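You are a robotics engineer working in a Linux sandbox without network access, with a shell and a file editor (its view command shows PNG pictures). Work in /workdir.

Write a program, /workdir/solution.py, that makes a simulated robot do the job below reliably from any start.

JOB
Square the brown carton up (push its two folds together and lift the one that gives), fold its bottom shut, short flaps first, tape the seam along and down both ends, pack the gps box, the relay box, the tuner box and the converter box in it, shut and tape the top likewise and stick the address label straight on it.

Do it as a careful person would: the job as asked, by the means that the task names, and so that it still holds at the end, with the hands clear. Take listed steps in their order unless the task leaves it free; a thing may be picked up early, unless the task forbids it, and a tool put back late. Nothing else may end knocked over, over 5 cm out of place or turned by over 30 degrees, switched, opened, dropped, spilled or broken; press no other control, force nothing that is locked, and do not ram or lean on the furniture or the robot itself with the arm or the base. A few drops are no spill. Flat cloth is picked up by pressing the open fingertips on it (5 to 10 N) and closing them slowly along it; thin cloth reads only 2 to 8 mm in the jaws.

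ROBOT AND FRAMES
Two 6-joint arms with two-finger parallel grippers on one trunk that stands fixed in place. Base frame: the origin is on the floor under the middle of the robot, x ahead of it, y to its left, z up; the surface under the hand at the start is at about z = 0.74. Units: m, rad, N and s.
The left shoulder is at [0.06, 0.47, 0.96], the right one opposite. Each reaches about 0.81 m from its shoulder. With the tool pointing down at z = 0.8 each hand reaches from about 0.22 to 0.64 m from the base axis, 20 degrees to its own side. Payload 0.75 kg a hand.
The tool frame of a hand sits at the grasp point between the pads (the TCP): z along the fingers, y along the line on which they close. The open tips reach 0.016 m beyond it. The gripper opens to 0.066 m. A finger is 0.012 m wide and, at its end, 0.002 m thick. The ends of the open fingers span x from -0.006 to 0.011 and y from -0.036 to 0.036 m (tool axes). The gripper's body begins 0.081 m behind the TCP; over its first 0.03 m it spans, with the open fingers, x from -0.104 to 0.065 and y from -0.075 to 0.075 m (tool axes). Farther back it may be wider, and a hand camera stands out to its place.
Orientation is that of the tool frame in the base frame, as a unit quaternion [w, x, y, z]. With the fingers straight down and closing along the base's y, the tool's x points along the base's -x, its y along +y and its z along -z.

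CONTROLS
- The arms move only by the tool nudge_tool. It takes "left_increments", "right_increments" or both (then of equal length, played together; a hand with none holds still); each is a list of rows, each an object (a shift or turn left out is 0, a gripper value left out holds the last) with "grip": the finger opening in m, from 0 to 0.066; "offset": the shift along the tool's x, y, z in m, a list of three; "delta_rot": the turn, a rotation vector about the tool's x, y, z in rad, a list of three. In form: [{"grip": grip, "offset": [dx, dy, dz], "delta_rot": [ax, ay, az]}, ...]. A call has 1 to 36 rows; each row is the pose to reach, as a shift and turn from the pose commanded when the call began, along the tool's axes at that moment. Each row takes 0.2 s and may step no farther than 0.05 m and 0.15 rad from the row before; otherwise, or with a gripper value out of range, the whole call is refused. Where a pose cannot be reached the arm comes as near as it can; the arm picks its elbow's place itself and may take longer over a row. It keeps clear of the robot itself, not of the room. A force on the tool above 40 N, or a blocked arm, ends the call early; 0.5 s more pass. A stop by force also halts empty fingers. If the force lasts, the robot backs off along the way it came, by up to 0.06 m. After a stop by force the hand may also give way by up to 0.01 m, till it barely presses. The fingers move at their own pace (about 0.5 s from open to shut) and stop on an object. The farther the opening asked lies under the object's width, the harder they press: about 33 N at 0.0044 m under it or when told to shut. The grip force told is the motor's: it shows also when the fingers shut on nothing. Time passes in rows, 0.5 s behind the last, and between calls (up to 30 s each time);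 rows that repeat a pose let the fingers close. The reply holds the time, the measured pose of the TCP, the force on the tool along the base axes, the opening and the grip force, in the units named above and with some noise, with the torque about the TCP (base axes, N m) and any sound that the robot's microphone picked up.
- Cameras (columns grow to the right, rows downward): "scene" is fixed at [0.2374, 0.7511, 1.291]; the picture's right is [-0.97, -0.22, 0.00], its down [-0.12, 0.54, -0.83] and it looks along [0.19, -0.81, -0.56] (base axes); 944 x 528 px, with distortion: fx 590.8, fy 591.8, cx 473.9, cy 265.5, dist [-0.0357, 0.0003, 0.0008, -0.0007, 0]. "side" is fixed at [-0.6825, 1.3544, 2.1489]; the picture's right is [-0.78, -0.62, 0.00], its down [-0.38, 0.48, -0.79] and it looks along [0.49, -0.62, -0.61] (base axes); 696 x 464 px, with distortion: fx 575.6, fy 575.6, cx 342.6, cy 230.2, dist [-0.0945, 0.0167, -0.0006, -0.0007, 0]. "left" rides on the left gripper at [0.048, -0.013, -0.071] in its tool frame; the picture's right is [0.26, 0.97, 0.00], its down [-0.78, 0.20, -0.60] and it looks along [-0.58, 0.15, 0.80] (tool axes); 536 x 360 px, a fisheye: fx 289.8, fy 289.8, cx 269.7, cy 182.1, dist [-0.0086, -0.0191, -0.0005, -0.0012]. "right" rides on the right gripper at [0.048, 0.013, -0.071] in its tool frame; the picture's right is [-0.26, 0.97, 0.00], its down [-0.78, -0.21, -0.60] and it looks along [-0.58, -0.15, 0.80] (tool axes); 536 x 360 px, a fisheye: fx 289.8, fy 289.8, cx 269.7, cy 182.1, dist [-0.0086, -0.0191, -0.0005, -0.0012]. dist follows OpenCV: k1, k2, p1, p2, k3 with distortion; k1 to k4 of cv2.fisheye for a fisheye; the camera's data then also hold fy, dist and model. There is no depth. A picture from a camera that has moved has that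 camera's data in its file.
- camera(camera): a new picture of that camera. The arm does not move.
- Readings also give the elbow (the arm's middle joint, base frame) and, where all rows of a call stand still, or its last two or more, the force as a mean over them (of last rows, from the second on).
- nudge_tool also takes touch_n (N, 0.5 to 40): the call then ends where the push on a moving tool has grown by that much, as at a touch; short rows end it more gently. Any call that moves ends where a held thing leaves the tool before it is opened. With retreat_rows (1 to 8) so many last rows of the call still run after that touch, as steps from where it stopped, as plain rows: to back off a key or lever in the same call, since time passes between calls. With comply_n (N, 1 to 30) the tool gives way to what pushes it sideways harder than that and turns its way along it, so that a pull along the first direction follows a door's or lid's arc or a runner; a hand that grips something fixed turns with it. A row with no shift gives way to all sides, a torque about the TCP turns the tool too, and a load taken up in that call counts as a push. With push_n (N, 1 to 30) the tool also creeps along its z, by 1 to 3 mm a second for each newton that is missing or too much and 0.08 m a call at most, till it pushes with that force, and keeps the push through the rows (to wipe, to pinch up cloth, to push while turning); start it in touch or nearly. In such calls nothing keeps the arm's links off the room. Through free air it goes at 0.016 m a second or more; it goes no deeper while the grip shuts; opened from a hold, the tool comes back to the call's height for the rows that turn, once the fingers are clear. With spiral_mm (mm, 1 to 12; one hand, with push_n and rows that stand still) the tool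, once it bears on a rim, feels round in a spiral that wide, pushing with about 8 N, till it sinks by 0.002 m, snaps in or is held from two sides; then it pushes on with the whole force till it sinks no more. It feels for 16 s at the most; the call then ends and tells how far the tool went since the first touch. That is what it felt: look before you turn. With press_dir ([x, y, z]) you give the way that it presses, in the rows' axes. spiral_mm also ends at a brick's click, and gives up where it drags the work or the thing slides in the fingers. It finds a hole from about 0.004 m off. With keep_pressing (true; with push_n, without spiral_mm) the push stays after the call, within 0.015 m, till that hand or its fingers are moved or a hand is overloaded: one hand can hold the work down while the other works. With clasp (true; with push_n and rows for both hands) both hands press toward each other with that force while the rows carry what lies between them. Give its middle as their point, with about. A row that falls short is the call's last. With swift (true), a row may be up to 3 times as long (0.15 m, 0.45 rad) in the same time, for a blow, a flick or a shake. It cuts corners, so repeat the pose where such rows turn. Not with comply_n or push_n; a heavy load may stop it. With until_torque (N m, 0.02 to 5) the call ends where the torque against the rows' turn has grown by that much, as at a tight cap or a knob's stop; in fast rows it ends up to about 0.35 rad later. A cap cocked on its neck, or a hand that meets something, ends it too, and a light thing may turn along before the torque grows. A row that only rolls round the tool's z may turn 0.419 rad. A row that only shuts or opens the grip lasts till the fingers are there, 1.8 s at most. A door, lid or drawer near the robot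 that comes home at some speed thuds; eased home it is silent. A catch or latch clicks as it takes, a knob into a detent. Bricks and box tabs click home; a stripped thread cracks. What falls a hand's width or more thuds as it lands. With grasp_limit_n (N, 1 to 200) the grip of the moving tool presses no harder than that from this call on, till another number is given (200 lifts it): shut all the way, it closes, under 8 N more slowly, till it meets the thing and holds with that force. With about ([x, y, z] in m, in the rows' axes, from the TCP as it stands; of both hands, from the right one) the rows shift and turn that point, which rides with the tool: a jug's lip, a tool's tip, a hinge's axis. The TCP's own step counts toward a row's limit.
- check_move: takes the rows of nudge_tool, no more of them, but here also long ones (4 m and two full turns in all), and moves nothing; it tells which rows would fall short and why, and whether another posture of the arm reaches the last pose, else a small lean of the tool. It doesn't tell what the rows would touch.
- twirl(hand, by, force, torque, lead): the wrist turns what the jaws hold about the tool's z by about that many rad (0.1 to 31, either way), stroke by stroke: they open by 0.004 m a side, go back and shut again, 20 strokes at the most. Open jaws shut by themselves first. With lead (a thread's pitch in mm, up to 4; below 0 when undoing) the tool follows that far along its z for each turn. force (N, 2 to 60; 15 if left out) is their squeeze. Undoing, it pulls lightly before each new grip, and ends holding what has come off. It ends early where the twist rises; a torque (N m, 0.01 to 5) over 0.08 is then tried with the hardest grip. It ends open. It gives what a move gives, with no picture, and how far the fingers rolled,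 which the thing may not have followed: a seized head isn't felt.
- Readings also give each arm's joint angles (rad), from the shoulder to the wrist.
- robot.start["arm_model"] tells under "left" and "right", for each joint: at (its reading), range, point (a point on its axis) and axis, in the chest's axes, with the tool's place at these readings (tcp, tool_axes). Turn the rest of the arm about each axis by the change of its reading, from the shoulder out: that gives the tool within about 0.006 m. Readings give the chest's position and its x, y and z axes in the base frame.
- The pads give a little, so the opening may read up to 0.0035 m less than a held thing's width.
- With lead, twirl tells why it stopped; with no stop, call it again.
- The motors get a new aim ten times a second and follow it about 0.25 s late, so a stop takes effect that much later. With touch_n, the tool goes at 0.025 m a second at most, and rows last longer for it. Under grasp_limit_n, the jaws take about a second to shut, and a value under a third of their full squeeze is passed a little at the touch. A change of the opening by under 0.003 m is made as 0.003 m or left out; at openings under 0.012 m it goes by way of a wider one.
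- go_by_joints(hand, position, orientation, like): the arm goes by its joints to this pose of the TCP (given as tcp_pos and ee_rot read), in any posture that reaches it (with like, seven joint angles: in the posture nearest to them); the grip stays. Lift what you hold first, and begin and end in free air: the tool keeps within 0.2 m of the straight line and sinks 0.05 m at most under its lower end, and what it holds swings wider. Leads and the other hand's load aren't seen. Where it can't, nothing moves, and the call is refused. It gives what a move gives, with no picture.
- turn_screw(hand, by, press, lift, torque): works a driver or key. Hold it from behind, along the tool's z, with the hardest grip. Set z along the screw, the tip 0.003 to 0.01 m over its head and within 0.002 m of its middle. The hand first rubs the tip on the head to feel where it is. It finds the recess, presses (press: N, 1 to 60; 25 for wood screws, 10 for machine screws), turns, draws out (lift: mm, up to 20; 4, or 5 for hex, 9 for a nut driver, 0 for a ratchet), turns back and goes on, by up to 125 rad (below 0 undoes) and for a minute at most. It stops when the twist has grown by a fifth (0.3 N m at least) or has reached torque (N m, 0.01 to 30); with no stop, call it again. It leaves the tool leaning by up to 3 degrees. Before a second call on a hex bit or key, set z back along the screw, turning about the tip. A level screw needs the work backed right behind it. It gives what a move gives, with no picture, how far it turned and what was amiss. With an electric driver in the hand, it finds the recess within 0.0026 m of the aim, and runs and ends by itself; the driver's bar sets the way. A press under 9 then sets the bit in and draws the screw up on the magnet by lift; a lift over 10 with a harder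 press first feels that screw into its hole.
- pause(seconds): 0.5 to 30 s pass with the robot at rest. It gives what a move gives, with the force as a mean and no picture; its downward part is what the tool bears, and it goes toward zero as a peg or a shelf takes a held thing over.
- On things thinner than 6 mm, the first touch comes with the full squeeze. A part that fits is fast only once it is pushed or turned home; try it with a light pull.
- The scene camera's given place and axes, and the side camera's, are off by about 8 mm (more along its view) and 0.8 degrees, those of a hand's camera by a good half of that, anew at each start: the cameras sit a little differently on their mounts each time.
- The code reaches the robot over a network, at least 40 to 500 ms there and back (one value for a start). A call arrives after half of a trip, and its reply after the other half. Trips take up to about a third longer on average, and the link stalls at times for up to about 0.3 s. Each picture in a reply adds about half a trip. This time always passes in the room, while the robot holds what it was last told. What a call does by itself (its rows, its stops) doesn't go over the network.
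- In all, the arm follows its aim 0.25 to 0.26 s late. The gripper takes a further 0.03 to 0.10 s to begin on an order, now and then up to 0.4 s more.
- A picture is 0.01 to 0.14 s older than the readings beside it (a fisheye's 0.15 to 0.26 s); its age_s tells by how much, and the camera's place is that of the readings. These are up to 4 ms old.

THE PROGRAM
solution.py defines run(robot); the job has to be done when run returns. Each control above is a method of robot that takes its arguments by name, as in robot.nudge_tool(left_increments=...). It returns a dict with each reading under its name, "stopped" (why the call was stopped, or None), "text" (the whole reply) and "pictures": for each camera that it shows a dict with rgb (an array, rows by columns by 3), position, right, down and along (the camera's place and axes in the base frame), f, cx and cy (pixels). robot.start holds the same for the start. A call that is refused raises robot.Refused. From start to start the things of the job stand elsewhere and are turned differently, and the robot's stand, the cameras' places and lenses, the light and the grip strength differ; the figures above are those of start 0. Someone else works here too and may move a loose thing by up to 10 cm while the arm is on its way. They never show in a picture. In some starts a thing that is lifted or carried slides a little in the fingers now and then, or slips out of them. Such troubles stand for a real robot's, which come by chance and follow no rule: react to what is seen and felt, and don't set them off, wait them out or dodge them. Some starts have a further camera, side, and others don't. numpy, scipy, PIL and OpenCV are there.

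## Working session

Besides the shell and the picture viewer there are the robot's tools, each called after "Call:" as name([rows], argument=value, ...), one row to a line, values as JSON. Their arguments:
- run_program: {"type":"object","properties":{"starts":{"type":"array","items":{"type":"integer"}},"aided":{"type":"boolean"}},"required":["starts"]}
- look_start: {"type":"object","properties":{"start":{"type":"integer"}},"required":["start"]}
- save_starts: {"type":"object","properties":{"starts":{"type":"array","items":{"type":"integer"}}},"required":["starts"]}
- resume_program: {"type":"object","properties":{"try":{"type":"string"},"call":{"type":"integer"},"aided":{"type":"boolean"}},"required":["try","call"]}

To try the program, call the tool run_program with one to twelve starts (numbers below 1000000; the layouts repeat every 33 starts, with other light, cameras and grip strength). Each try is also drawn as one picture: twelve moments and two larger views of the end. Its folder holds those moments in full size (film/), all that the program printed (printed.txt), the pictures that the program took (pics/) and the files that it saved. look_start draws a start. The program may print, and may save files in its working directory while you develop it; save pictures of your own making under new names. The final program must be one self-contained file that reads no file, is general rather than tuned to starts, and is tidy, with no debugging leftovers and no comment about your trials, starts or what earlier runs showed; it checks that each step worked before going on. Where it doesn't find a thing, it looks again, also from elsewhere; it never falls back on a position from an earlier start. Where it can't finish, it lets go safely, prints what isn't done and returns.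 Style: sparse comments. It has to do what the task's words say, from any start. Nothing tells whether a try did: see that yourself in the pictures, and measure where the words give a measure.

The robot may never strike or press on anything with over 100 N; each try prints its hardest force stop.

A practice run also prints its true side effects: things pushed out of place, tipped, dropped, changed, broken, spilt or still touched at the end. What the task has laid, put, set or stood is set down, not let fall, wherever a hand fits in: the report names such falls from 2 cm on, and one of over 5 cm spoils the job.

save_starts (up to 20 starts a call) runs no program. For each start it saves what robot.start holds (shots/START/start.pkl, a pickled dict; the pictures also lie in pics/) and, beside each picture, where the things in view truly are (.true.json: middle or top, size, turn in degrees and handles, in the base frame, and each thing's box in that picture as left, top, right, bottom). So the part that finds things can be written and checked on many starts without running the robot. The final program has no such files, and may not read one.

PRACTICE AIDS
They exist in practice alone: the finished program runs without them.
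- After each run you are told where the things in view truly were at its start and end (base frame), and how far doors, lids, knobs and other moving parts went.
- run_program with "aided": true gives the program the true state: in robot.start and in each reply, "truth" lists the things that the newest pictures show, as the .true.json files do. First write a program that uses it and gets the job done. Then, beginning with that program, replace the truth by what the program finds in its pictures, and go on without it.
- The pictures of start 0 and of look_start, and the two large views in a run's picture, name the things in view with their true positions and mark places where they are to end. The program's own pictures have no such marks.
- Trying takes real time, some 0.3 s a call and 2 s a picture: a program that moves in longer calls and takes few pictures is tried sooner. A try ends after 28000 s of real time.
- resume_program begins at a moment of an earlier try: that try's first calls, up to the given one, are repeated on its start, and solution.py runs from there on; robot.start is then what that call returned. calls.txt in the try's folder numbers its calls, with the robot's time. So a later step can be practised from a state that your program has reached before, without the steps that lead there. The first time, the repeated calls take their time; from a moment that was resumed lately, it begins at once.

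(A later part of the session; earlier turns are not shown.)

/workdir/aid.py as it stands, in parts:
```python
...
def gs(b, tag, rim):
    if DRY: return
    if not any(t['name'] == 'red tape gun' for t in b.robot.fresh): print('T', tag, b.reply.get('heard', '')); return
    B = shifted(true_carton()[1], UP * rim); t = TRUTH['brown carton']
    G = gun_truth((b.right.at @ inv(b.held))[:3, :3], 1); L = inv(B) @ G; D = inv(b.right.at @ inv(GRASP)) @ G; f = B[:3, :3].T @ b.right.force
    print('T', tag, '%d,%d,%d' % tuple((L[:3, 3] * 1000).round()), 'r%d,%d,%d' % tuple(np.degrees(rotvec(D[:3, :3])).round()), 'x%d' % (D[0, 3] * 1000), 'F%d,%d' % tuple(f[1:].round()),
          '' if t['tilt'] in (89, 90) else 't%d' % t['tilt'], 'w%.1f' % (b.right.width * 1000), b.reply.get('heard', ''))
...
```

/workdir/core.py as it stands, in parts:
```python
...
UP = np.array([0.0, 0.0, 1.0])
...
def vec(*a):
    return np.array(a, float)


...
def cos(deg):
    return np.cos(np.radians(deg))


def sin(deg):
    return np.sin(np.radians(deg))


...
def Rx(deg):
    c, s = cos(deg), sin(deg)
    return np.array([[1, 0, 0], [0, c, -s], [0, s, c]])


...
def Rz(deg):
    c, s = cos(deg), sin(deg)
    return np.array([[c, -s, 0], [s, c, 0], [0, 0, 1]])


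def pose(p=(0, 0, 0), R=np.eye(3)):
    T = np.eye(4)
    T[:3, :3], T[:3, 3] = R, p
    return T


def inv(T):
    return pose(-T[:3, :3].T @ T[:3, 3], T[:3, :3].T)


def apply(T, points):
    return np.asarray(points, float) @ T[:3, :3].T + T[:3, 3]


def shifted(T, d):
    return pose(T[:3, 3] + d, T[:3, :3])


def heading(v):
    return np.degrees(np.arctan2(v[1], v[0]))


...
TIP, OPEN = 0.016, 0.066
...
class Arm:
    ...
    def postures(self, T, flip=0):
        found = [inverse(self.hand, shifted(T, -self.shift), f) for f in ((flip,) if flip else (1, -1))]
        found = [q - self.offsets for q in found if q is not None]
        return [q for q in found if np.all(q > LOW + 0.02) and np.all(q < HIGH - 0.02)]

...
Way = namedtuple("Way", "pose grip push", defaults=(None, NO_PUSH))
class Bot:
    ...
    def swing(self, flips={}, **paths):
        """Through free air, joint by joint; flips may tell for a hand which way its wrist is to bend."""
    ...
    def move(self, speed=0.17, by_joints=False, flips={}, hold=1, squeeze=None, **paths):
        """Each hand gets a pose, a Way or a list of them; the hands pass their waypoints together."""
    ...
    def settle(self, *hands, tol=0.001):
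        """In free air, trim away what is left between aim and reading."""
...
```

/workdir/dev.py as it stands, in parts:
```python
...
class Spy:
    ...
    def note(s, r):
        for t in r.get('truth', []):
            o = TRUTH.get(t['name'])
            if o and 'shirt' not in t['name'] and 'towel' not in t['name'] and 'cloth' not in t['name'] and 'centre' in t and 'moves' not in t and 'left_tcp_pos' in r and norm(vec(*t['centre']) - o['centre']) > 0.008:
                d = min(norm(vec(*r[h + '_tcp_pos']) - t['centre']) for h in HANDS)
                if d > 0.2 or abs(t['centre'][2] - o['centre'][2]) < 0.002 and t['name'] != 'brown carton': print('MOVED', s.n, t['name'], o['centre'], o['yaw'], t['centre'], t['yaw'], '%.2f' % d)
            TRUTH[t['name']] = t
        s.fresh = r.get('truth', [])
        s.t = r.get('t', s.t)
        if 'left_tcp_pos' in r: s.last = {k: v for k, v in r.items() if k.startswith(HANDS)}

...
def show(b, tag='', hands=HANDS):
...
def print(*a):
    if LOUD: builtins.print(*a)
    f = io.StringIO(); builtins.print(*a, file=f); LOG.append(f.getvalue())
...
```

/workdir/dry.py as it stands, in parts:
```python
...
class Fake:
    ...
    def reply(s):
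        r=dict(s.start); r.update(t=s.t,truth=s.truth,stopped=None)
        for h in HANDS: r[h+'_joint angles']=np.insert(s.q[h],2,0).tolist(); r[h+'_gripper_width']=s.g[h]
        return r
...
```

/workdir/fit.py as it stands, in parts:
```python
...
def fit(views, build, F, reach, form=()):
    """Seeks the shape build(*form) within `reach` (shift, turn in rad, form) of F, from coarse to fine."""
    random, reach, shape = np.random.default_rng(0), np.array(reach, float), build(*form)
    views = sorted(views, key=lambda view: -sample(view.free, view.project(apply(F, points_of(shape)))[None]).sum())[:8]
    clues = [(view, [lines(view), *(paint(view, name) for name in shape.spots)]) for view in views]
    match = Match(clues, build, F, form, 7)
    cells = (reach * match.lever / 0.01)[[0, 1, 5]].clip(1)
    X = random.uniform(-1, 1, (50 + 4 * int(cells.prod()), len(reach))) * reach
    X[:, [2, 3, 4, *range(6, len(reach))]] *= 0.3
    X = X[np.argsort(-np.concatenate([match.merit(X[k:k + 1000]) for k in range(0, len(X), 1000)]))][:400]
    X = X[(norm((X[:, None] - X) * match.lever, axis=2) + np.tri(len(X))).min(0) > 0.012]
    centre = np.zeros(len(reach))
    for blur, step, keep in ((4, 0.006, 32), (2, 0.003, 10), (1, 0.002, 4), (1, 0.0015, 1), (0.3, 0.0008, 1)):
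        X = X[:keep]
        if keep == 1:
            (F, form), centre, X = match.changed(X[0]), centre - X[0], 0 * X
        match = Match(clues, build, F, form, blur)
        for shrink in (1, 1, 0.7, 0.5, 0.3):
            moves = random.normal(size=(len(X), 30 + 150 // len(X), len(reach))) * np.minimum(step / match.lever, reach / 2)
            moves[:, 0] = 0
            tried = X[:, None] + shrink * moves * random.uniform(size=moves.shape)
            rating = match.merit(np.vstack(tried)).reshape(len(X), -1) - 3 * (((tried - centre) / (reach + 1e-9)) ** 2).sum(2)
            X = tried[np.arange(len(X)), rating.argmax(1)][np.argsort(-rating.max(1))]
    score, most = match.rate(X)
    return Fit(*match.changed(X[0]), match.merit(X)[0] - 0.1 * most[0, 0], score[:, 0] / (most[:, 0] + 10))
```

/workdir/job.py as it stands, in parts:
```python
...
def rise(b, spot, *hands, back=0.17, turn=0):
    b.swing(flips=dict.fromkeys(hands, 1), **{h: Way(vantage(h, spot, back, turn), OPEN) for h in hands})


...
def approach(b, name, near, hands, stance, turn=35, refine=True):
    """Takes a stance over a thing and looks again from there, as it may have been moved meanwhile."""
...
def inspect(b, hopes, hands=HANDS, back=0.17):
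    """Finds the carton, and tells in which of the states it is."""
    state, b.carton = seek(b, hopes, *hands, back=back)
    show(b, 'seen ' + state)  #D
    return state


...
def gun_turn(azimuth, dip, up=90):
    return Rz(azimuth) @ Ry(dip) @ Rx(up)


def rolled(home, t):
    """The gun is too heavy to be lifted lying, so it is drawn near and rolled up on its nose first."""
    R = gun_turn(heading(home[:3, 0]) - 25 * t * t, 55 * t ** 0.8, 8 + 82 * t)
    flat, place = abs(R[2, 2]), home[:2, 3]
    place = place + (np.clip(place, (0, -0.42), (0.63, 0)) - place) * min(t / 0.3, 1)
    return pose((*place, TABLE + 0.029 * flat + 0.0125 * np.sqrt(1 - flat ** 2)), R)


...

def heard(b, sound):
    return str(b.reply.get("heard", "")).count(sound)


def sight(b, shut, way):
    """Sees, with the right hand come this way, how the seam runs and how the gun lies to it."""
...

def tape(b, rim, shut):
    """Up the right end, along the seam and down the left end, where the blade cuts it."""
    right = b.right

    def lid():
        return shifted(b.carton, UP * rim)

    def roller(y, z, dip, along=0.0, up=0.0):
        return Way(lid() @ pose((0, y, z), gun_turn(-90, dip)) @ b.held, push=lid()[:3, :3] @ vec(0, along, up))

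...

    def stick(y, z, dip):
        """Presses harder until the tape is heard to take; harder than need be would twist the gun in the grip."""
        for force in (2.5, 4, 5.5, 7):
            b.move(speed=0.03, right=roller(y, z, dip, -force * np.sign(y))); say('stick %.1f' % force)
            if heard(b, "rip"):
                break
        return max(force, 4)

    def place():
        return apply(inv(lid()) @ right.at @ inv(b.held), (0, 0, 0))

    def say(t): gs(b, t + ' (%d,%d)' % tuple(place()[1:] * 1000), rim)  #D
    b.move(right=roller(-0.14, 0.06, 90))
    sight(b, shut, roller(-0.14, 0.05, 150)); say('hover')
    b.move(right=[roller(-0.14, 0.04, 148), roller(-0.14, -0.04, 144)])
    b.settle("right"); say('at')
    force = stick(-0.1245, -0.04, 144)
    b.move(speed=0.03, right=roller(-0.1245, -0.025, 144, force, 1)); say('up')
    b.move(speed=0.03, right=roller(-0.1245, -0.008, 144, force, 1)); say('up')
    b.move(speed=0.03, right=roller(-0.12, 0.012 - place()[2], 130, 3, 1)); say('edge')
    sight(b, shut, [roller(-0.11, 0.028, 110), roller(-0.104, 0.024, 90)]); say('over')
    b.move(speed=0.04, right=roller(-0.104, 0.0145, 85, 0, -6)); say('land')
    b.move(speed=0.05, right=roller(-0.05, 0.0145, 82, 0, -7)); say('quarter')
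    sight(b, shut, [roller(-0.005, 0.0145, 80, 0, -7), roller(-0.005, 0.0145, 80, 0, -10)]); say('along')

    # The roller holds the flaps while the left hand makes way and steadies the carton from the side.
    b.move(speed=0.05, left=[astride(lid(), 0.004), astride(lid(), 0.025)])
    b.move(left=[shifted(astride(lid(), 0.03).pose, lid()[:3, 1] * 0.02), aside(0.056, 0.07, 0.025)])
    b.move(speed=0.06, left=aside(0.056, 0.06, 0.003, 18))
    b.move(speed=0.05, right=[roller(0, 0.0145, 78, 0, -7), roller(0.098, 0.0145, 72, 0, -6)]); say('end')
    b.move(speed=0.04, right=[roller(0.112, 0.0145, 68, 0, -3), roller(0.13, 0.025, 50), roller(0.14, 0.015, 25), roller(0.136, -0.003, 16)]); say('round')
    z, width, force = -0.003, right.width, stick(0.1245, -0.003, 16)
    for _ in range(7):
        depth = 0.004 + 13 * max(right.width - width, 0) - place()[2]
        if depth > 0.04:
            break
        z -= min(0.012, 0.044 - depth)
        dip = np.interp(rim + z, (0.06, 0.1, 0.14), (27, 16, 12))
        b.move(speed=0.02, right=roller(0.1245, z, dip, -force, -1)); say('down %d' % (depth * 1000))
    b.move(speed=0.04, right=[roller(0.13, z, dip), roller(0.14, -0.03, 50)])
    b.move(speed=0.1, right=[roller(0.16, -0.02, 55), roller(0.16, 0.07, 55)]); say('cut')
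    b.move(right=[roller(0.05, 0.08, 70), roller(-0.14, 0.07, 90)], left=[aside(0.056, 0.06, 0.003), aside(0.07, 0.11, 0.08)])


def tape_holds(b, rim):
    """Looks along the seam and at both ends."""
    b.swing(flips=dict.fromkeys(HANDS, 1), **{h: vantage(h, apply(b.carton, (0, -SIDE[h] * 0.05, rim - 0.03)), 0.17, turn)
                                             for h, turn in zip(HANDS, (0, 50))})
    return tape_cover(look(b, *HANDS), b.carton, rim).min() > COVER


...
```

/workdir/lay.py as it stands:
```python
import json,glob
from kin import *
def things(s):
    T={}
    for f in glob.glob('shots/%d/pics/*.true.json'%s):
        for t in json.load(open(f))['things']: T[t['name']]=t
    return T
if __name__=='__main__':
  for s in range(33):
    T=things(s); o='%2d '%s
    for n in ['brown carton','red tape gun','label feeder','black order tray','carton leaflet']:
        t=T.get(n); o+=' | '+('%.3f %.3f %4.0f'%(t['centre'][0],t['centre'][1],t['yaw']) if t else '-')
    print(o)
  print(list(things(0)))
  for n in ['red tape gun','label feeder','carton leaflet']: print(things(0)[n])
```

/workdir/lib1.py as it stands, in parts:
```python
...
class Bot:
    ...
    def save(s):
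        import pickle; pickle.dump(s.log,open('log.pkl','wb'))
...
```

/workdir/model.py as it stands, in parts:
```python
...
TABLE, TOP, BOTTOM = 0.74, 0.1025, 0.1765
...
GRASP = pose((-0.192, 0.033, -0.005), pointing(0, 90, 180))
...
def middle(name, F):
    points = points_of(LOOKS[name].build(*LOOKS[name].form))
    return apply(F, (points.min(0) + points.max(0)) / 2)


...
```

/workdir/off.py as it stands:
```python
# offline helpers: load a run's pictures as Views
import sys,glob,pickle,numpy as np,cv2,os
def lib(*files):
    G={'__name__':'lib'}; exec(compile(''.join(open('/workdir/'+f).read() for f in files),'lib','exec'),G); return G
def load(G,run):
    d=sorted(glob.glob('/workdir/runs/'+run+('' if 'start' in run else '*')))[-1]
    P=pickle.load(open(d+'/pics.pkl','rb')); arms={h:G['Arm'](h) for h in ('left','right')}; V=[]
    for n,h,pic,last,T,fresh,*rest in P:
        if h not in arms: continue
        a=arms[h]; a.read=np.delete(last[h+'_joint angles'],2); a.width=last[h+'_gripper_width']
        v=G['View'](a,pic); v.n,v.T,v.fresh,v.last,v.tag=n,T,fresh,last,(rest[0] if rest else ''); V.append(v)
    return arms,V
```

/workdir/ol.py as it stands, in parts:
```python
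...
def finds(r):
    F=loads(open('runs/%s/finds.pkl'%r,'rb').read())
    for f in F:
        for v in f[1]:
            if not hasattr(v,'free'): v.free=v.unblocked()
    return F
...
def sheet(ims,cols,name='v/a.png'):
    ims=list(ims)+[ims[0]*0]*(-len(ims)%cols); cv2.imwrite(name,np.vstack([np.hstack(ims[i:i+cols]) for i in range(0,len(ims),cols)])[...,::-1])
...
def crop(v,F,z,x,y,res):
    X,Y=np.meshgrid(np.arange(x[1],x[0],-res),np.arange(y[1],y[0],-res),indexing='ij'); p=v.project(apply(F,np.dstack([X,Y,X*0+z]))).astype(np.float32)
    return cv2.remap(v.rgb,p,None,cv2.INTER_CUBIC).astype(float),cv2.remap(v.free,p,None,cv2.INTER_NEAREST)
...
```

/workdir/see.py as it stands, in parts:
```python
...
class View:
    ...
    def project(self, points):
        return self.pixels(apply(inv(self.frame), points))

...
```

```bash
cd /workdir; LOW=-0.01 python3 dry.py 4 -v | grep -E "gripped|gun up|lying|seen shut|seen taped" | cut -c1-40 | head -6; Q="right 250 345" LOW=-0.01 python3 dry.py 4 | tr '\n' ';' | sed 's/  */ /g'; python3 - <<'E'
import pickle,numpy as np
L=pickle.load(open('/workdir/layouts.pkl','rb'))
o=[]
for k in range(33):
    t=L[k]['red tape gun']; c=np.array(t['centre']); h=np.array(t['handles'][0]); a=np.degrees(np.arctan2(*(c-h)[[1,0]]))-10.25
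    g=h+0.043*np.array([np.cos(np.radians(a)),np.sin(np.radians(a)),0]); o.append('%d:%d,%d a%d/%d'%(k,g[0]*1000,g[1]*1000,a,np.degrees(np.arctan2(g[1]+.47,g[0]-.06))))
print(' '.join(o))
E
```

```text
   seen shut bottom [132 t215] l12,-16,4
   gripped 0.0 0.2 [143 t233] l12,-16,48
   gun up [145 t241] l12,-16,48 F0,0,0 r
   lying [185 t326] r1,1,2 F0,0,0 | 
   seen taped bottom [192 t342] l3,-2,-1
   seen taped bottom [204 t361] l2,0,0 F
4 t821 l M12.9@505 q5 3.05@270 r M13.7@811 q5 2.99@365 ymin -0.57@725 gun 12.6 12.7;251 [ 0.17 0.51 1.89 -0.79 -1.02 1.47];261 [ 0.28 0.2 1.95 -0.79 -0.77 1.2 ];261 [ 0.39 0.05 1.97 -0.74 -0.6 0.89];261 [ 0.54 -0.02 2.01 -0.54 -0.49 0.46];266 [ 0.65 -0.02 2.06 -0.31 -0.47 0.13];266 [ 0.79 -0.03 2.07 -0. -0.46 -0.17];268 [ 0.95 0. 2.04 0.34 -0.48 -0.51];279 [ 1.1 0.04 2. 0.63 -0.54 -0.82];279 [ 1.3 0.14 1.87 0.93 -0.66 -1.14];283 [ 1.42 0.23 1.75 1.06 -0.74 -1.45];283 [ 1.52 0.34 1.61 1.15 -0.82 -1.77];283 [ 1.61 0.54 1.49 1.16 -0.92 -2.08];303 [ 1.56 0.52 1.63 1.04 -0.94 -1.75];310 [ 1.49 0.22 1.56 1.29 -0.73 -1.81];310 [ 1.27 0.02 1.77 1.13 -0.54 -1.5 ];310 [ 1.03 -0.08 1.89 0.76 -0.35 -1.03];310 [ 0.9 -0.11 1.92 0.43 -0.29 -0.65];310 [ 0.8 -0.11 1.93 0.09 -0.26 -0.28];310 [ 0.7 -0.1 1.93 -0.26 -0.29 0.1 ];310 [ 0.58 -0.07 1.9 -0.6 -0.34 0.48];310 [ 0.43 -0.02 1.85 -0.93 -0.44 0.86];315 [ 0.12 -0.12 2.16 -1. -0.77 0.81];315 [-0.26 -0.02 2.29 -1.16 -1.12 0.76];315 [-0.33 0.19 2.26 -1.26 -1.37 0.34];315 [-0.28 0.35 2.21 -1.37 -1.46 -0. ];321 [-0.28 0.48 2.06 -1.73 -1.5 -0.14];321 [-0.23 0.44 1.96 -2.08 -1.48 -0.17];321 [-0.11 0.35 2.01 -2.41 -1.31 -0.24];321 [ 0.02 0.27 2.14 -2.62 -1.01 -0.23];321 [ 0.15 0.27 2.28 -2.79 -0.66 -0.11];327 [ 0.15 -0.05 2.24 -2.98 -0.91 0.07];329 [ 0.15 -0.21 2.17 -2.66 -0.84 0.07];329 [ 0.18 -0.25 2.18 -2.33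 -0.57 0.06];329 [ 0.2 -0.3 2.19 -1.99 -0.29 0.05];329 [ 0.23 -0.35 2.2 -1.63 -0.01 0.04];329 [ 0.26 -0.4 2.21 -1.27 0.29 0.02];329 [ 0.29 -0.45 2.22 -0.91 0.58 0.01];329 [ 0.31 -0.5 2.24 -0.54 0.88 0. ];329 [ 0.34 -0.55 2.25 -0.18 1.17 -0.01];337 [ 0.66 -0.38 2.03 -0. 1.26 -0.01];342 [ 0.74 -0.12 1.67 0.07 1.36 -0.36];342 [ 0.6 -0.01 1.5 0.15 1.48 -0.69];342 [ 0.47 0.09 1.33 0.21 1.59 -1. ];0:347,-403 a-1/13 1:379,-319 a-1/25 2:491,-420 a-4/6 3:347,-403 a-1/13 4:346,-381 a-1/17 5:386,-344 a0/20 6:564,-309 a3/17 7:395,-299 a-8/26 8:499,-322 a1/18 9:506,-301 a-6/20 10:340,-354 a-1/22 11:388,-365 a-1/17 12:391,-363 a-1/17 13:395,-368 a-1/16 14:349,-399 a-1/13 15:347,-453 a-1/3 16:418,-322 a-1/22 17:418,-354 a-1/17 18:347,-353 a-1/22 19:344,-354 a-1/22 20:318,-371 a-1/20 21:350,-360 a-1/20 22:301,-335 a-1/29 23:301,-362 a-1/23 24:429,-359 a-1/16 25:343,-351 a-1/22 26:341,-334 a-1/25 27:287,-352 a-1/27 28:360,-399 a-1/13 29:397,-353 a-1/19 30:361,-390 a0/14 31:327,-352 a-1/23 32:404,-347 a-1/19
```

```bash
cd /workdir && for s in 35 36 38 40 41 44; do echo -n "$s: "; grep -h gripped runs/138_start$s/log.txt | cut -d'[' -f1 | tr '\n' ' '; done; echo; ./tl 138 35 | sed -E 's/.*(end \(94.*)/\1/; s/ find [a-z ]*: ok \([^;]*;//g; s/ x-?[0-9]+ F[-0-9]+,[-0-9]+//g' | cut -c1-500; python3 - <<'E'
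import pickle,numpy as np
st=pickle.load(open('/workdir/shots/1/start.pkl','rb'))
m=st['arm_model']['right']; print([j['range'] for j in (m['joints'] if 'joints' in m else m.values()) if isinstance(j,dict)])
E
grep -hE "tuner|converter|low w|at \[|pinched|open carton" runs/138_start44/log.txt | tail -22 | sed 's/ F[-0-9]*,[-0-9]*,[-0-9]*//g; s/  */ /g' | cut -c1-110
```

```text
35: gripped 22.5 26.1  gripped 22.3 26.6  36: gripped 22.3 32.2  38: gripped 22.5 32.7  40: gripped 22.6 20.8  41: gripped 22.4 24.9  44: gripped 22.4 33.1  
end (94,13) 0,91,14 r0,8,0 w21.8 RR;round (135,-6) -2,132,-4 r-1,8,0 w21.8;stick 2.5 (127,-8) 0,125,-7 r0,8,-1 w21.8 R;down 12 (127,-22) -2,126,-23 r0,7,-2 w21.8 R;down 26 (126,-33) -4,127,-37 r0,7,-2 w22.0;down 39 (125,-37) -4,126,-42 r0,7,-2 w22.0;cut (161,65) -2,166,62 r1,7,-2 w22.0 snap;

[]
low w 51.3 [274 t550] l-2,0,-5 |
 find open carton: ok (874 .37 .97) err 3,2,-3 0.3
seen open carton [281 t559] l1,-1,2 r-1,-2,-3 | ltf=0
 at [24. 58. 20.] 88.0 0
 find tuner box: ok (54 .60 .50) err 129,21,0 -28.7 FAR
 find tuner box: NONE (-73 .05 .00) err 145,15,0 -25.8 TRULY tuner box FAR
 find tuner box: ok (274 .70 .85) err 0,-3,1 0.8
 find tuner box: ok (445 1.02 .86) err -1,0,2 -0.7
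tuner box w 34.6 [301 t589] l1,-5,0 | ltf=27 452,1,792 y-94 t90
MOVED 308 tuner box [0.385, -0.03, 0.793] 89.0 [0.386, -0.04, 0.792] 87.0 0.04
low w 35.0 [308 t601] l-4,8,-21 |
 find open carton: ok (616 .30 .88) err 3,1,-3 0.1
seen open carton [315 t610] l-4,-1,1 r0,-3,-3 |
 at [ 22. -60. 19.] 85.0 0
 find converter box: ok (452 .88 .94) err -1,-3,2 -0.3
 find converter box: ok (558 1.12 .91) err 0,0,2 -0.5
converter box w 45.2 [326 t628] l0,-1,-3 |
low w 45.2 [334 t640] l-2,-2,-5 |
 find open carton: ok (522 .26 .94) err 3,1,-2 0.2
seen open carton [341 t649] l-1,-1,1 r0,-3,-3 |
 at [34. -2. 54.] 87.0 0
pinched 0.0 2.7 [346 t661] l1,-1,-2 r5,2,7 | rtf=0
```

```bash
cd /workdir && cat > t9.py <<'E'
from ol import *
ims=[]
for r in sys.argv[1:]:
  for f in finds(r):
    if f[0]=='cover':
        F,rim=f[2]
        for v,s in zip(f[1],(1,-1)):
            W=F@pose((0,s*0.1135,rim),np.array([[0,s,0],[0,0,s],[1,0,0.]]))
            im,_=crop(v,W,0,(-0.11,0.02),(-0.08,0.08),0.001); im=np.uint8(im.clip(0,255)).copy()
            for z in (20,40,60,80): im[z,:12]=(0,255,255)
            ims.append(im)
sheet(ims,6)
E
python3 t9.py 138_start35 138_start44; python3 -c "
import pickle
st=pickle.load(open('/workdir/shots/1/start.pkl','rb')); m=st['arm_model']['right']; print(str(m)[:100]); print([j['range'] for j in m['joints']] if 'joints' in m else m.keys())"
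```

```text
{'at': [1.06971, 0.36111, 0.0, 1.0821, -0.00087, 1.71199, 1.065], 'range': [[-3.05433, 3.05433], [-1
dict_keys(['at', 'range', 'point', 'axis', 'slides', 'tcp', 'tool_axes'])
```

View /workdir/v/a.png

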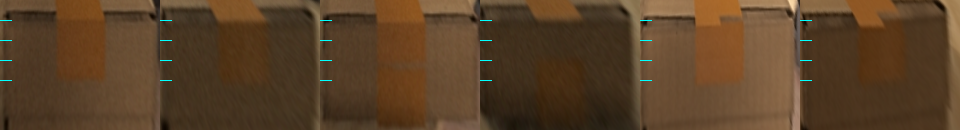

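```bash
cd /workdir && python3 -c "
import pickle
st=pickle.load(open('/workdir/shots/1/start.pkl','rb')); print(st['arm_model']['right']['range'])"
```

```text
[[-3.05433, 3.05433], [-1.81514, 1.22173], [0.0, 0.0], [0.03491, 3.10669], [-3.05433, 3.05433], [-1.8326, 2.19911], [-3.05433, 3.05433]]
```

```bash
cd /workdir && ls runs/138_start40/film | tail -4; python3 - <<'E'
from PIL import Image
import glob
f=sorted(glob.glob('/workdir/runs/138_start40/film/*'))
ims=[Image.open(x) for x in f[-2:]]; print([i.size for i in ims])
im=ims[-1]; w,h=im.size; im.crop((w*.3,h*.25,w*.75,h*.9)).save('/workdir/v/a.png')
E
```

```text
08_232s.png
09_289s.png
10_345s.png
11_384s.png
[(640, 400), (640, 400)]
```

View /workdir/v/a.png

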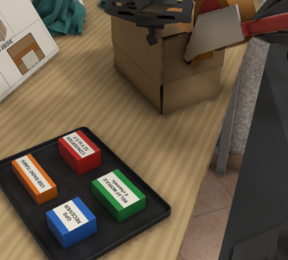

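```bash
cd /workdir && python3 - <<'E'
from PIL import Image
im=Image.open('/workdir/runs/138_start38/film.png'); print(im.size); w,h=im.size
im=im.crop((0,int(h*0.58),w,h)); im.thumbnail((1100,1100)); im.save('/workdir/v/a.png')
E
grep -E "MOVED|STOP" runs/138_start*/log.txt | cut -c10-130 | head -12; tail -4 runs/138_start38/calls.txt | cut -c1-200
```

```text
(1280, 1000)
start35/log.txt:MOVED 75 brown carton [0.451, -0.06, 0.764] -89.0 [0.451, -0.063, 0.742] -89.0 0.21
start35/log.txt:MOVED 163 red tape gun [0.451, -0.132, 1.077] -44.0 [0.417, -0.095, 1.078] -46.0 0.05
start35/log.txt:MOVED 178 red tape gun [0.253, 0.075, 1.124] -47.0 [0.52, -0.21, 1.124] 84.0 0.05
start35/log.txt:MOVED 361 gps box [0.405, -0.052, 0.76] 45.0 [0.417, -0.038, 0.76] 46.0 0.12
start35/log.txt:MOVED 361 relay box [0.358, -0.014, 0.76] -43.0 [0.368, -0.001, 0.76] -42.0 0.12
start35/log.txt:MOVED 361 tuner box [0.443, -0.097, 0.759] -44.0 [0.456, -0.082, 0.759] -43.0 0.10
start35/log.txt:MOVED 361 converter box [0.408, -0.049, 0.794] -44.0 [0.42, -0.035, 0.794] -43.0 0.10
start35/log.txt:MOVED 394 red tape gun [0.509, -0.162, 0.999] 43.0 [0.497, -0.158, 1.001] -38.0 0.06
start35/log.txt:MOVED 396 red tape gun [0.456, -0.119, 1.004] -42.0 [0.42, -0.085, 1.004] -45.0 0.05
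start35/log.txt:MOVED 402 red tape gun [0.42, -0.084, 1.005] -46.0 [0.328, 0.002, 1.006] -47.0 0.05
start36/log.txt:MOVED 74 brown carton [0.453, -0.052, 0.758] -86.0 [0.453, -0.053, 0.742] -86.0 0.20
start36/log.txt:MOVED 154 red tape gun [0.597, -0.265, 0.917] 134.0 [0.586, -0.254, 0.918] 132.0 0.06
174 379.7 s nudge_tool
175 385.1 s nudge_tool
176 387.5 s nudge_tool
177 388.3 s go_by_joints
```

View /workdir/v/a.png

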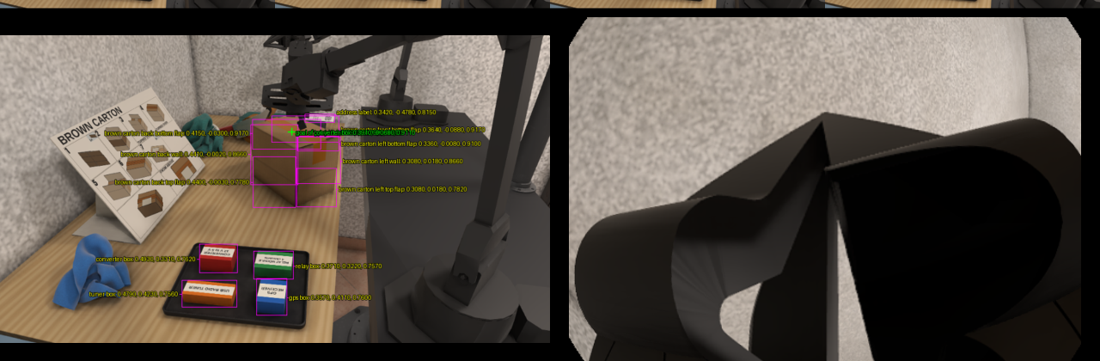

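```bash
cd /workdir
python3 - <<'E'
s=open('job.py').read()
def rep(a,b):
    global s
    assert s.count(a)==1,(s.count(a),a)
    s=s.replace(a,b)
old=s[s.index('def rolled('):s.index('def heard(')]
rep(old,'''def rolled(home, t, lean=0):
    """The gun is too heavy to be lifted lying, so it is drawn near and rolled up on its nose first."""
    R = gun_turn(heading(home[:3, 0]) - 25 * t * t, 55 * t ** 0.8, lean + (90 - lean) * t)
    flat, place = abs(R[2, 2]), home[:2, 3]
    place = place + (np.clip(place, (0, -0.42), (0.63, 0)) - place) * min(t / 0.3, 1)
    return pose((*place, TABLE + 0.029 * flat + 0.0125 * np.sqrt(1 - flat ** 2)), R)


ROLLING = (0.05, 0.15, 0.3, 0.45, 0.6, 0.75, 0.9, 1)


def hanging(home):
    return pose(rolled(home, 1)[:3, 3] + vec(-0.08, 0, 0.11), gun_turn(-50, 90))


def over_gun(home, up, lean=14):
    return home @ GRASP @ pose(R=Rx(lean)) @ pose((0, 0, -up))


def least_lean(b):
    """The forearm cannot roll right round, so the tool has to lean out of the arm's plane."""
    return 1 + next((a for a in range(3, 20) if any(q[3] < 0 for q in b.right.postures(rolled(b.gun, 0, a) @ b.held, -1))), 20)


def fetch_gun(b):
    right = b.right

    def stance(F):
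        b.swing(flips={"right": -1}, right=over_gun(F, 0.18))
        b.move(right=Way(over_gun(F, 0.1), 0.055))
        b.settle("right")
    b.gun, b.held = approach(b, "tape gun", b.gun, ["right"], stance), GRASP
    lean = least_lean(b)
    b.move(speed=0.08, right=over_gun(b.gun, 0, lean))
    b.move(hold=5, squeeze=200, right=Way(right.goal, 0)); show(b, 'gripped %.1f %.1f lean %d' % (right.width * 1000, b.reply['right_gripper_force'], lean))
    b.move(speed=0.1, right=[rolled(b.gun, t, lean) @ GRASP for t in ROLLING])
    right.trim, right.burden, right.working = np.zeros(6), (3.5, apply(inv(GRASP), (-0.115, 0.05, 0))), inv(GRASP)[:3, 3]

    # Taken aslant, the handle sits on two corners until a twist seats it between the pads.
    nose, width = rolled(b.gun, 1) @ pose(R=Rz(15)) @ GRASP, right.width; gs(b, 'nose', 0)
    for force in (5, 7.5, 10, 12.5):
        b.move(speed=0.06, right=Way(nose, push=-UP * force)); gs(b, 'seat', 0)
        if right.width > min(width, 0.0222) + 0.0008:
            break
    b.move(right=[nose, hanging(b.gun) @ GRASP]); gs(b, 'hang', 0); show(b, 'gun up')


def return_gun(b):
    right, lean = b.right, least_lean(b)
    b.move(right=[hanging(b.gun) @ b.held, shifted(rolled(b.gun, 1), UP * 0.03) @ b.held])
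    b.move(speed=0.06, right=shifted(rolled(b.gun, 1), UP * 0.002) @ b.held)
    right.burden, right.working = None, vec(0, 0, TIP)
    b.move(speed=0.1, right=[rolled(b.gun, t, lean) @ b.held for t in (*ROLLING[-2::-1], 0)]); show(b, 'lying', ['right'])
    b.move(speed=0.05, hold=3, right=Way(shifted(right.goal, -UP * 0.002), 0.055))
    b.move(right=[over_gun(b.gun, 0.06), over_gun(b.gun, 0.18)])
    rise(b, middle("tape gun", b.gun), "right")


''')
old=s[s.index('    def stick(y, z, dip):'):s.index('    def place():')]
rep(old,'')
old=s[s.index("    b.move(right=roller(-0.14, 0.06, 90))"):s.index("    b.move(speed=0.05, right=roller(-0.05, 0.0145, 82")]
rep(old,'''    steep = np.interp(rim, (TOP, BOTTOM), (149, 160))
    b.move(right=roller(-0.14, 0.06, 90))
    sight(b, shut, roller(-0.14, 0.05, steep)); say('hover')
    b.move(right=[roller(-0.14, 0.04, steep), roller(-0.14, -0.039, steep)])
    b.settle("right"); say('at')
    for force in (3, 4.5, 6):
        b.move(speed=0.03, right=roller(-0.1245, -0.039, steep, force)); say('stick %.1f' % force)
        if heard(b, "rip"):
            break
    force = max(force, 4.5)
    b.move(speed=0.03, right=roller(-0.1245, -0.025, steep, force, 1)); say('up')
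    b.move(speed=0.03, right=roller(-0.1245, -0.008, steep, force, 1)); say('up')
    b.move(speed=0.03, right=roller(-0.12, 0.012 - place()[2], 130, 3, 1)); say('edge')
    sight(b, shut, [roller(-0.11, 0.028, 110), roller(-0.098, 0.026, 90)]); say('over')
    b.move(speed=0.04, right=roller(-0.096, 0.0145, 85, 0.5, -6)); say('land')
''')
old=s[s.index("    z, width, force = -0.003"):s.index("    b.move(speed=0.1, right=[roller(0.16, -0.02, 55)")]
rep(old,'''    b.move(speed=0.1, right=[roller(0.1245, -0.003, 16, -4.5), roller(0.1245, -0.038, LEFT_DIP, -5.5, -1)]); say('down')
    b.move(speed=0.04, right=[roller(0.13, -0.038, LEFT_DIP), roller(0.14, -0.03, 50)])
''')
rep("def tape(b, rim, shut):","LEFT_DIP = 27\n\n\ndef tape(b, rim, shut):")
open('job.py','w').write(s)
s=open('fit.py').read()
rep("""    X = X[(norm((X[:, None] - X) * match.lever, axis=2) + np.tri(len(X))).min(0) > 0.012]
    centre = np.zeros(len(reach))
""","""    centre = np.zeros(len(reach))
    X = np.vstack([centre, X[(norm((X[:, None] - X) * match.lever, axis=2) + np.tri(len(X))).min(0) > 0.012]])
""")
open('fit.py','w').write(s)
s=open('dev.py').read()
rep("if d > 0.2 or abs(t['centre'][2] - o['centre'][2]) < 0.002 and t['name'] != 'brown carton':","if abs(t['centre'][2] - o['centre'][2]) < 0.002 and t['centre'][2] < 0.82 and (d > 0.2 or t['name'] != 'brown carton') and not (t['name'].endswith('box') and t['centre'][1] < 0.1):")
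open('dev.py','w').write(s)
E
cat > x.py <<'E'
def exp(b, rim, end):
    fetch_gun(b); tape(b, rim, 'shut ' + end); return_gun(b); inspect(b, {"taped " + end: b.carton, "ajar " + end: b.carton}); tape_holds(b, rim)
E
cat > tl <<'E'
#!/bin/bash
grep -E "^T |held [-0-9.]+ r|gripped|NONE|thud|EXTRA|STOP|cover|^\[" runs/$1_start$2/log.txt | sed -E 's/^T //; s/ \[[0-9]+ t.*//; s/  +/ /g; s/rip/R/g; s/, R/R/g; s/ $//; s/ \[[0-9. ]+\]//; s/stick /s/; s/ x-?[0-9]+ F[-0-9]+,[-0-9]+//; s/ +w2/ w/' | cut -c1-${W:-110} | tr '\n' ';' | cut -c1-${C:-2000}; echo
E
grep -h "seen shut" runs/138_start{40,35}/log.txt | cut -c1-34; ./go; LOW=-0.01 python3 dry.py 3 4 6 15 27; X=x.py ./go 138_start40 133 'exp(b, BOTTOM, "bottom")'
```

```text
seen shut bottom [133 t296] l0,0,0
seen shut bottom [134 t280] l1,-3,
seen shut top [368 t736] l4,-3,3 F
3 t812 l M12.9@500 q5 3.05@278 r M13.7@797 q5 2.99@361 ymin -0.57@650 gun 12.4 12.7
4 t815 l M12.9@502 q5 3.05@278 r M13.7@805 q5 2.99@361 ymin -0.57@653 gun 12.4 12.7
6 t815 l M13.0@420 q5 3.05@277 r M13.7@800 q5 2.99@362 ymin -0.51@19 gun 12.4 12.7
15 t813 l M13.7@502 q5 3.05@278 r M13.7@803 q5 2.99@362 ymin -0.57@244 gun 12.4 12.7
27 t814 l M12.9@501 q5 3.05@276 r M13.7@804 q5 2.99@360 ymin -0.54@652 gun 12.4 12.7
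```

Call:
resume_program(try="138_start40", call=133, aided=true)

```text
start 40: the program ran to its end; ended at 436 s after 56 calls; force stops 0; side effects: none; picture: runs/139_start40/film.png
truly, at the start (base frame, m): brown carton middle [0.374, 0.02, 0.742], turned -82.0 degrees; gps box middle [0.399, 0.399, 0.76], turned -124.0 degrees; brown carton inside top [0.329, 0.014, 0.818], turned -82.0 degrees; relay box middle [0.355, 0.32, 0.757], turned -124.0 degrees; tuner box middle [0.503, 0.333, 0.756], turned -124.0 degrees; converter box middle [0.456, 0.252, 0.762], turned -124.0 degrees; address label middle [0.333, -0.476, 0.815], turned -84.0 degrees; brown carton back bottom flap middle [0.307, -0.141, 0.751], turned to 0.0 degrees (shut 90.0, open 0.0); brown carton front bottom flap middle [0.286, 0.008, 0.742], turned to 0.0 degrees (shut 90.0, open 0.0); brown carton left bottom flap middle [0.284, 0.043, 0.748], turned to 0.0 degrees (shut 90.0, open 0.0); brown carton back wall middle [0.395, -0.128, 0.751], turned to 178.0 degrees (shut 90.0, open 0.0); black order tray middle [0.43, 0.324, 0.747], turned -124.0 degrees; brown carton left wall middle [0.369, 0.055, 0.748], turned to 2.0 degrees (shut 90.0, open 0.0); brown carton left top flap middle [0.453, 0.067, 0.748], turned to 0.0 degrees (shut 90.0, open 0.0); brown carton back top flap middle [0.483, -0.115, 0.751], turned to 0.0 degrees (shut 90.0, open 0.0); brown carton front top flap middle [0.461, 0.033, 0.742], turned to 0.0 degrees (shut 90.0, open 0.0)
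truly, at the end (base frame, m): brown carton middle [0.34, -0.122, 0.866], turned -42.0 degrees; gps box middle [0.399, 0.399, 0.76], turned -124.0 degrees; brown carton inside top [0.392, -0.065, 0.911], turned -42.0 degrees; relay box middle [0.355, 0.32, 0.757], turned -124.0 degrees; tuner box middle [0.503, 0.333, 0.756], turned -124.0 degrees; converter box middle [0.456, 0.252, 0.762], turned -124.0 degrees; address label middle [0.333, -0.476, 0.815], turned -84.0 degrees; brown carton left bottom flap middle [0.336, -0.013, 0.912], turned to 91.3 degrees (shut 90.0, open 0.0); brown carton right bottom flap middle [0.443, -0.114, 0.913], turned to 90.7 degrees (shut 90.0, open 0.0); brown carton left wall middle [0.307, 0.012, 0.866], turned to 91.7 degrees (shut 90.0, open 0.0); brown carton front bottom flap middle [0.366, -0.093, 0.917], turned to 90.3 degrees (shut 90.0, open 0.0); brown carton right wall middle [0.473, -0.139, 0.866], turned to 91.7 degrees (shut 90.0, open 0.0); brown carton back bottom flap middle [0.414, -0.033, 0.917], turned to 90.4 degrees (shut 90.0, open 0.0); brown carton back wall middle [0.44, -0.005, 0.866], turned to 88.3 degrees (shut 90.0, open 0.0); red tape gun middle [0.455, -0.29, 0.769], turned -8.0 degrees; brown carton left top flap middle [0.307, 0.012, 0.782], turned to 0.0 degrees (shut 90.0, open 0.0)
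truly, parts that move: brown carton back bottom flap turns from 90 (shut) to 0 (open) degrees: 0 at the start, -0.2 to 90.5 on the way, 90.4 at the end; brown carton front bottom flap turns from 90 (shut) to 0 (open) degrees: 0 at the start, -1.4 to 90.4 on the way, 90.3 at the end; brown carton left bottom flap turns from 90 (shut) to 0 (open) degrees: 0 at the start, -0.8 to 147.3 on the way, 91.3 at the end; brown carton back wall turns from 90 (shut) to 0 (open) degrees: 178 at the start, 45 to 178 on the way, 88.3 at the end; brown carton left wall turns from 90 (shut) to 0 (open) degrees: 2 at the start, 2 to 135 on the way, 91.7 at the end; brown carton left top flap turns from 90 (shut) to 0 (open) degrees: 0 at the start, 0 to 0 on the way, 0 at the end; brown carton back top flap turns from 90 (shut) to 0 (open) degrees: 0 at the start, -0.4 to 8.8 on the way, 2 at the end; brown carton front top flap turns from 90 (shut) to 0 (open) degrees: 0 at the start, -1.9 to 2.6 on the way, 1.5 at the end
```

```bash
cd /workdir; ./tl 139 40
```

```text
gRped 22.3 20.6 lean 5;nose -112,-351,15 r0,-9,1 w1.7;seat -111,-348,15 r0,-9,1 w1.7;seat -112,-347,14 r0,-9,2 w1.7;seat -110,-345,13 r0,-8,4 w2.3;seat -110,-346,14 r1,-8,6 w2.9;hang -163,-279,119 r1,-8,1 w1.7; held 14.8 r0.4,-9.8;hover (-140,49) -12,-138,48 r0,-8,1 w1.7;at (-140,-39) 1,-140,-41 r0,-8,1 w1.7;s3.0 (-128,-41) -1,-128,-43 r0,-8,1 w1.7 R;up (-124,-27) 0,-128,-43 r-1,-8,5 w2.6;up (-122,-12) 0,-127,-36 r-1,-8,8 w3.2 R;edge (-103,30) 5,-125,4 r1,-7,10 w3.9; held 13.5 r-0.4,-8.7;over (-96,23) -5,-100,18 r-4,-8,1 w1.7;land (-97,18) 0,-102,14 r0,-8,1 w1.7 snapR;quarter (-61,18) -1,-64,14 r0,-8,0 w1.7 R; held 16.1 r-0.2,-9.9;along (-15,18) -1,-20,14 r1,-9,0 w1.7;end (89,18) -1,83,14 r-1,-10,1 w1.7 RR;round (137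,-3) -2,131,-6 r0,-10,-1 w1.7 R;down (106,-41) 1,127,-76 r0,-9,-12 w4.8;cut (161,67) -2,195,47 r-1,-9,-12 w4.8 snap; cover 7778888880300;
```

```bash
cd /workdir
cat > t9.py <<'E'
from ol import *
F=finds('138_start38'); f=[f for f in F if f[0]=='find' and 'label' in f[2][0]][0]
ims=[]
V=sorted(f[1],key=lambda v:norm(v.project([(0.42,-0.48,0.8)])[0]-v.c))[:3]
for v in V:
    im=v.rgb.copy()
    for p,c in (((0.464,-0.426,0.82),(0,255,255)),((0.464,-0.426,0.74),(0,0,255)),((0.342,-0.478,0.815),(255,0,0)),((0.537,-0.353,0.79),(0,255,0))): cv2.circle(im,v.project([p])[0].astype(int).tolist(),3,c,-1)
    u=v.project([(0.44,-0.46,0.79)])[0].astype(int); x=np.clip(u[0]-130,0,536-260); y=np.clip(u[1]-110,0,360-220); ims.append(im[y:y+220,x:x+260])
sheet(ims,3)
E
python3 t9.py
```

```text
(no output)
```

```bash
cd /workdir; ls; wc -l core.py see.py cal.py fit.py model.py job.py aid.py dev.py; cat go
```

```text
aid.py
aid_old.py
an1.py
an2.py
an3.py
an4.py
an5.py
ba0.py
ba1.py
ba2.py
ba3.py
cal.py
cam.py
core.py
core_137.py
dev.py
dry.py
e1.py
e10.py
e11.py
e12.py
e13.py
e2.py
e3.py
e4.py
e5.py
e6.py
e7.py
e8.py
e9.py
fit.py
fv.py
go
insp.py
job.py
job_132.py
job_137.py
job_old.py
kin.py
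lay.py
layouts.pkl
lg
lib0.py
lib1.py
lp.py
main.py
mk
mklay.py
model.py
mont.py
off.py
ol.py
pics
pl.py
pv.py
q.py
runs
see.py
shots
solution.py
st1.py
st2.py
st3.py
st4.py
st5.py
start0
t1.py
t2.py
t3.py
t4.py
t5.py
t6.py
t7.py
t8.py
t9.py
tl
v
x.py
zc.py
  364 core.py
   52 see.py
   80 cal.py
  136 fit.py
  187 model.py
  682 job.py
   53 aid.py
  126 dev.py
 1680 total
#!/bin/bash
# go            -> whole job;   go RUN CALL 'python code' -> resume
if [ -z "$1" ]; then cat > main.py <<X
@safe
def run(robot):
    b = Bot(Spy(robot))
    for step in STEPS[:${N:-99}]: step(b); show(b, '== ' + step.__name__)
X
else cat > main.py <<X
@safe
def run(robot):
    b = resumed(robot, '$1', $2)
    $3
    for step in STEPS[${4:-99}:${N:-99}]: step(b); show(b, '== ' + step.__name__)
X
fi
./mk see.py cal.py fit.py model.py ${EYES:-aid.py} job.py ${X:-} main.py
```

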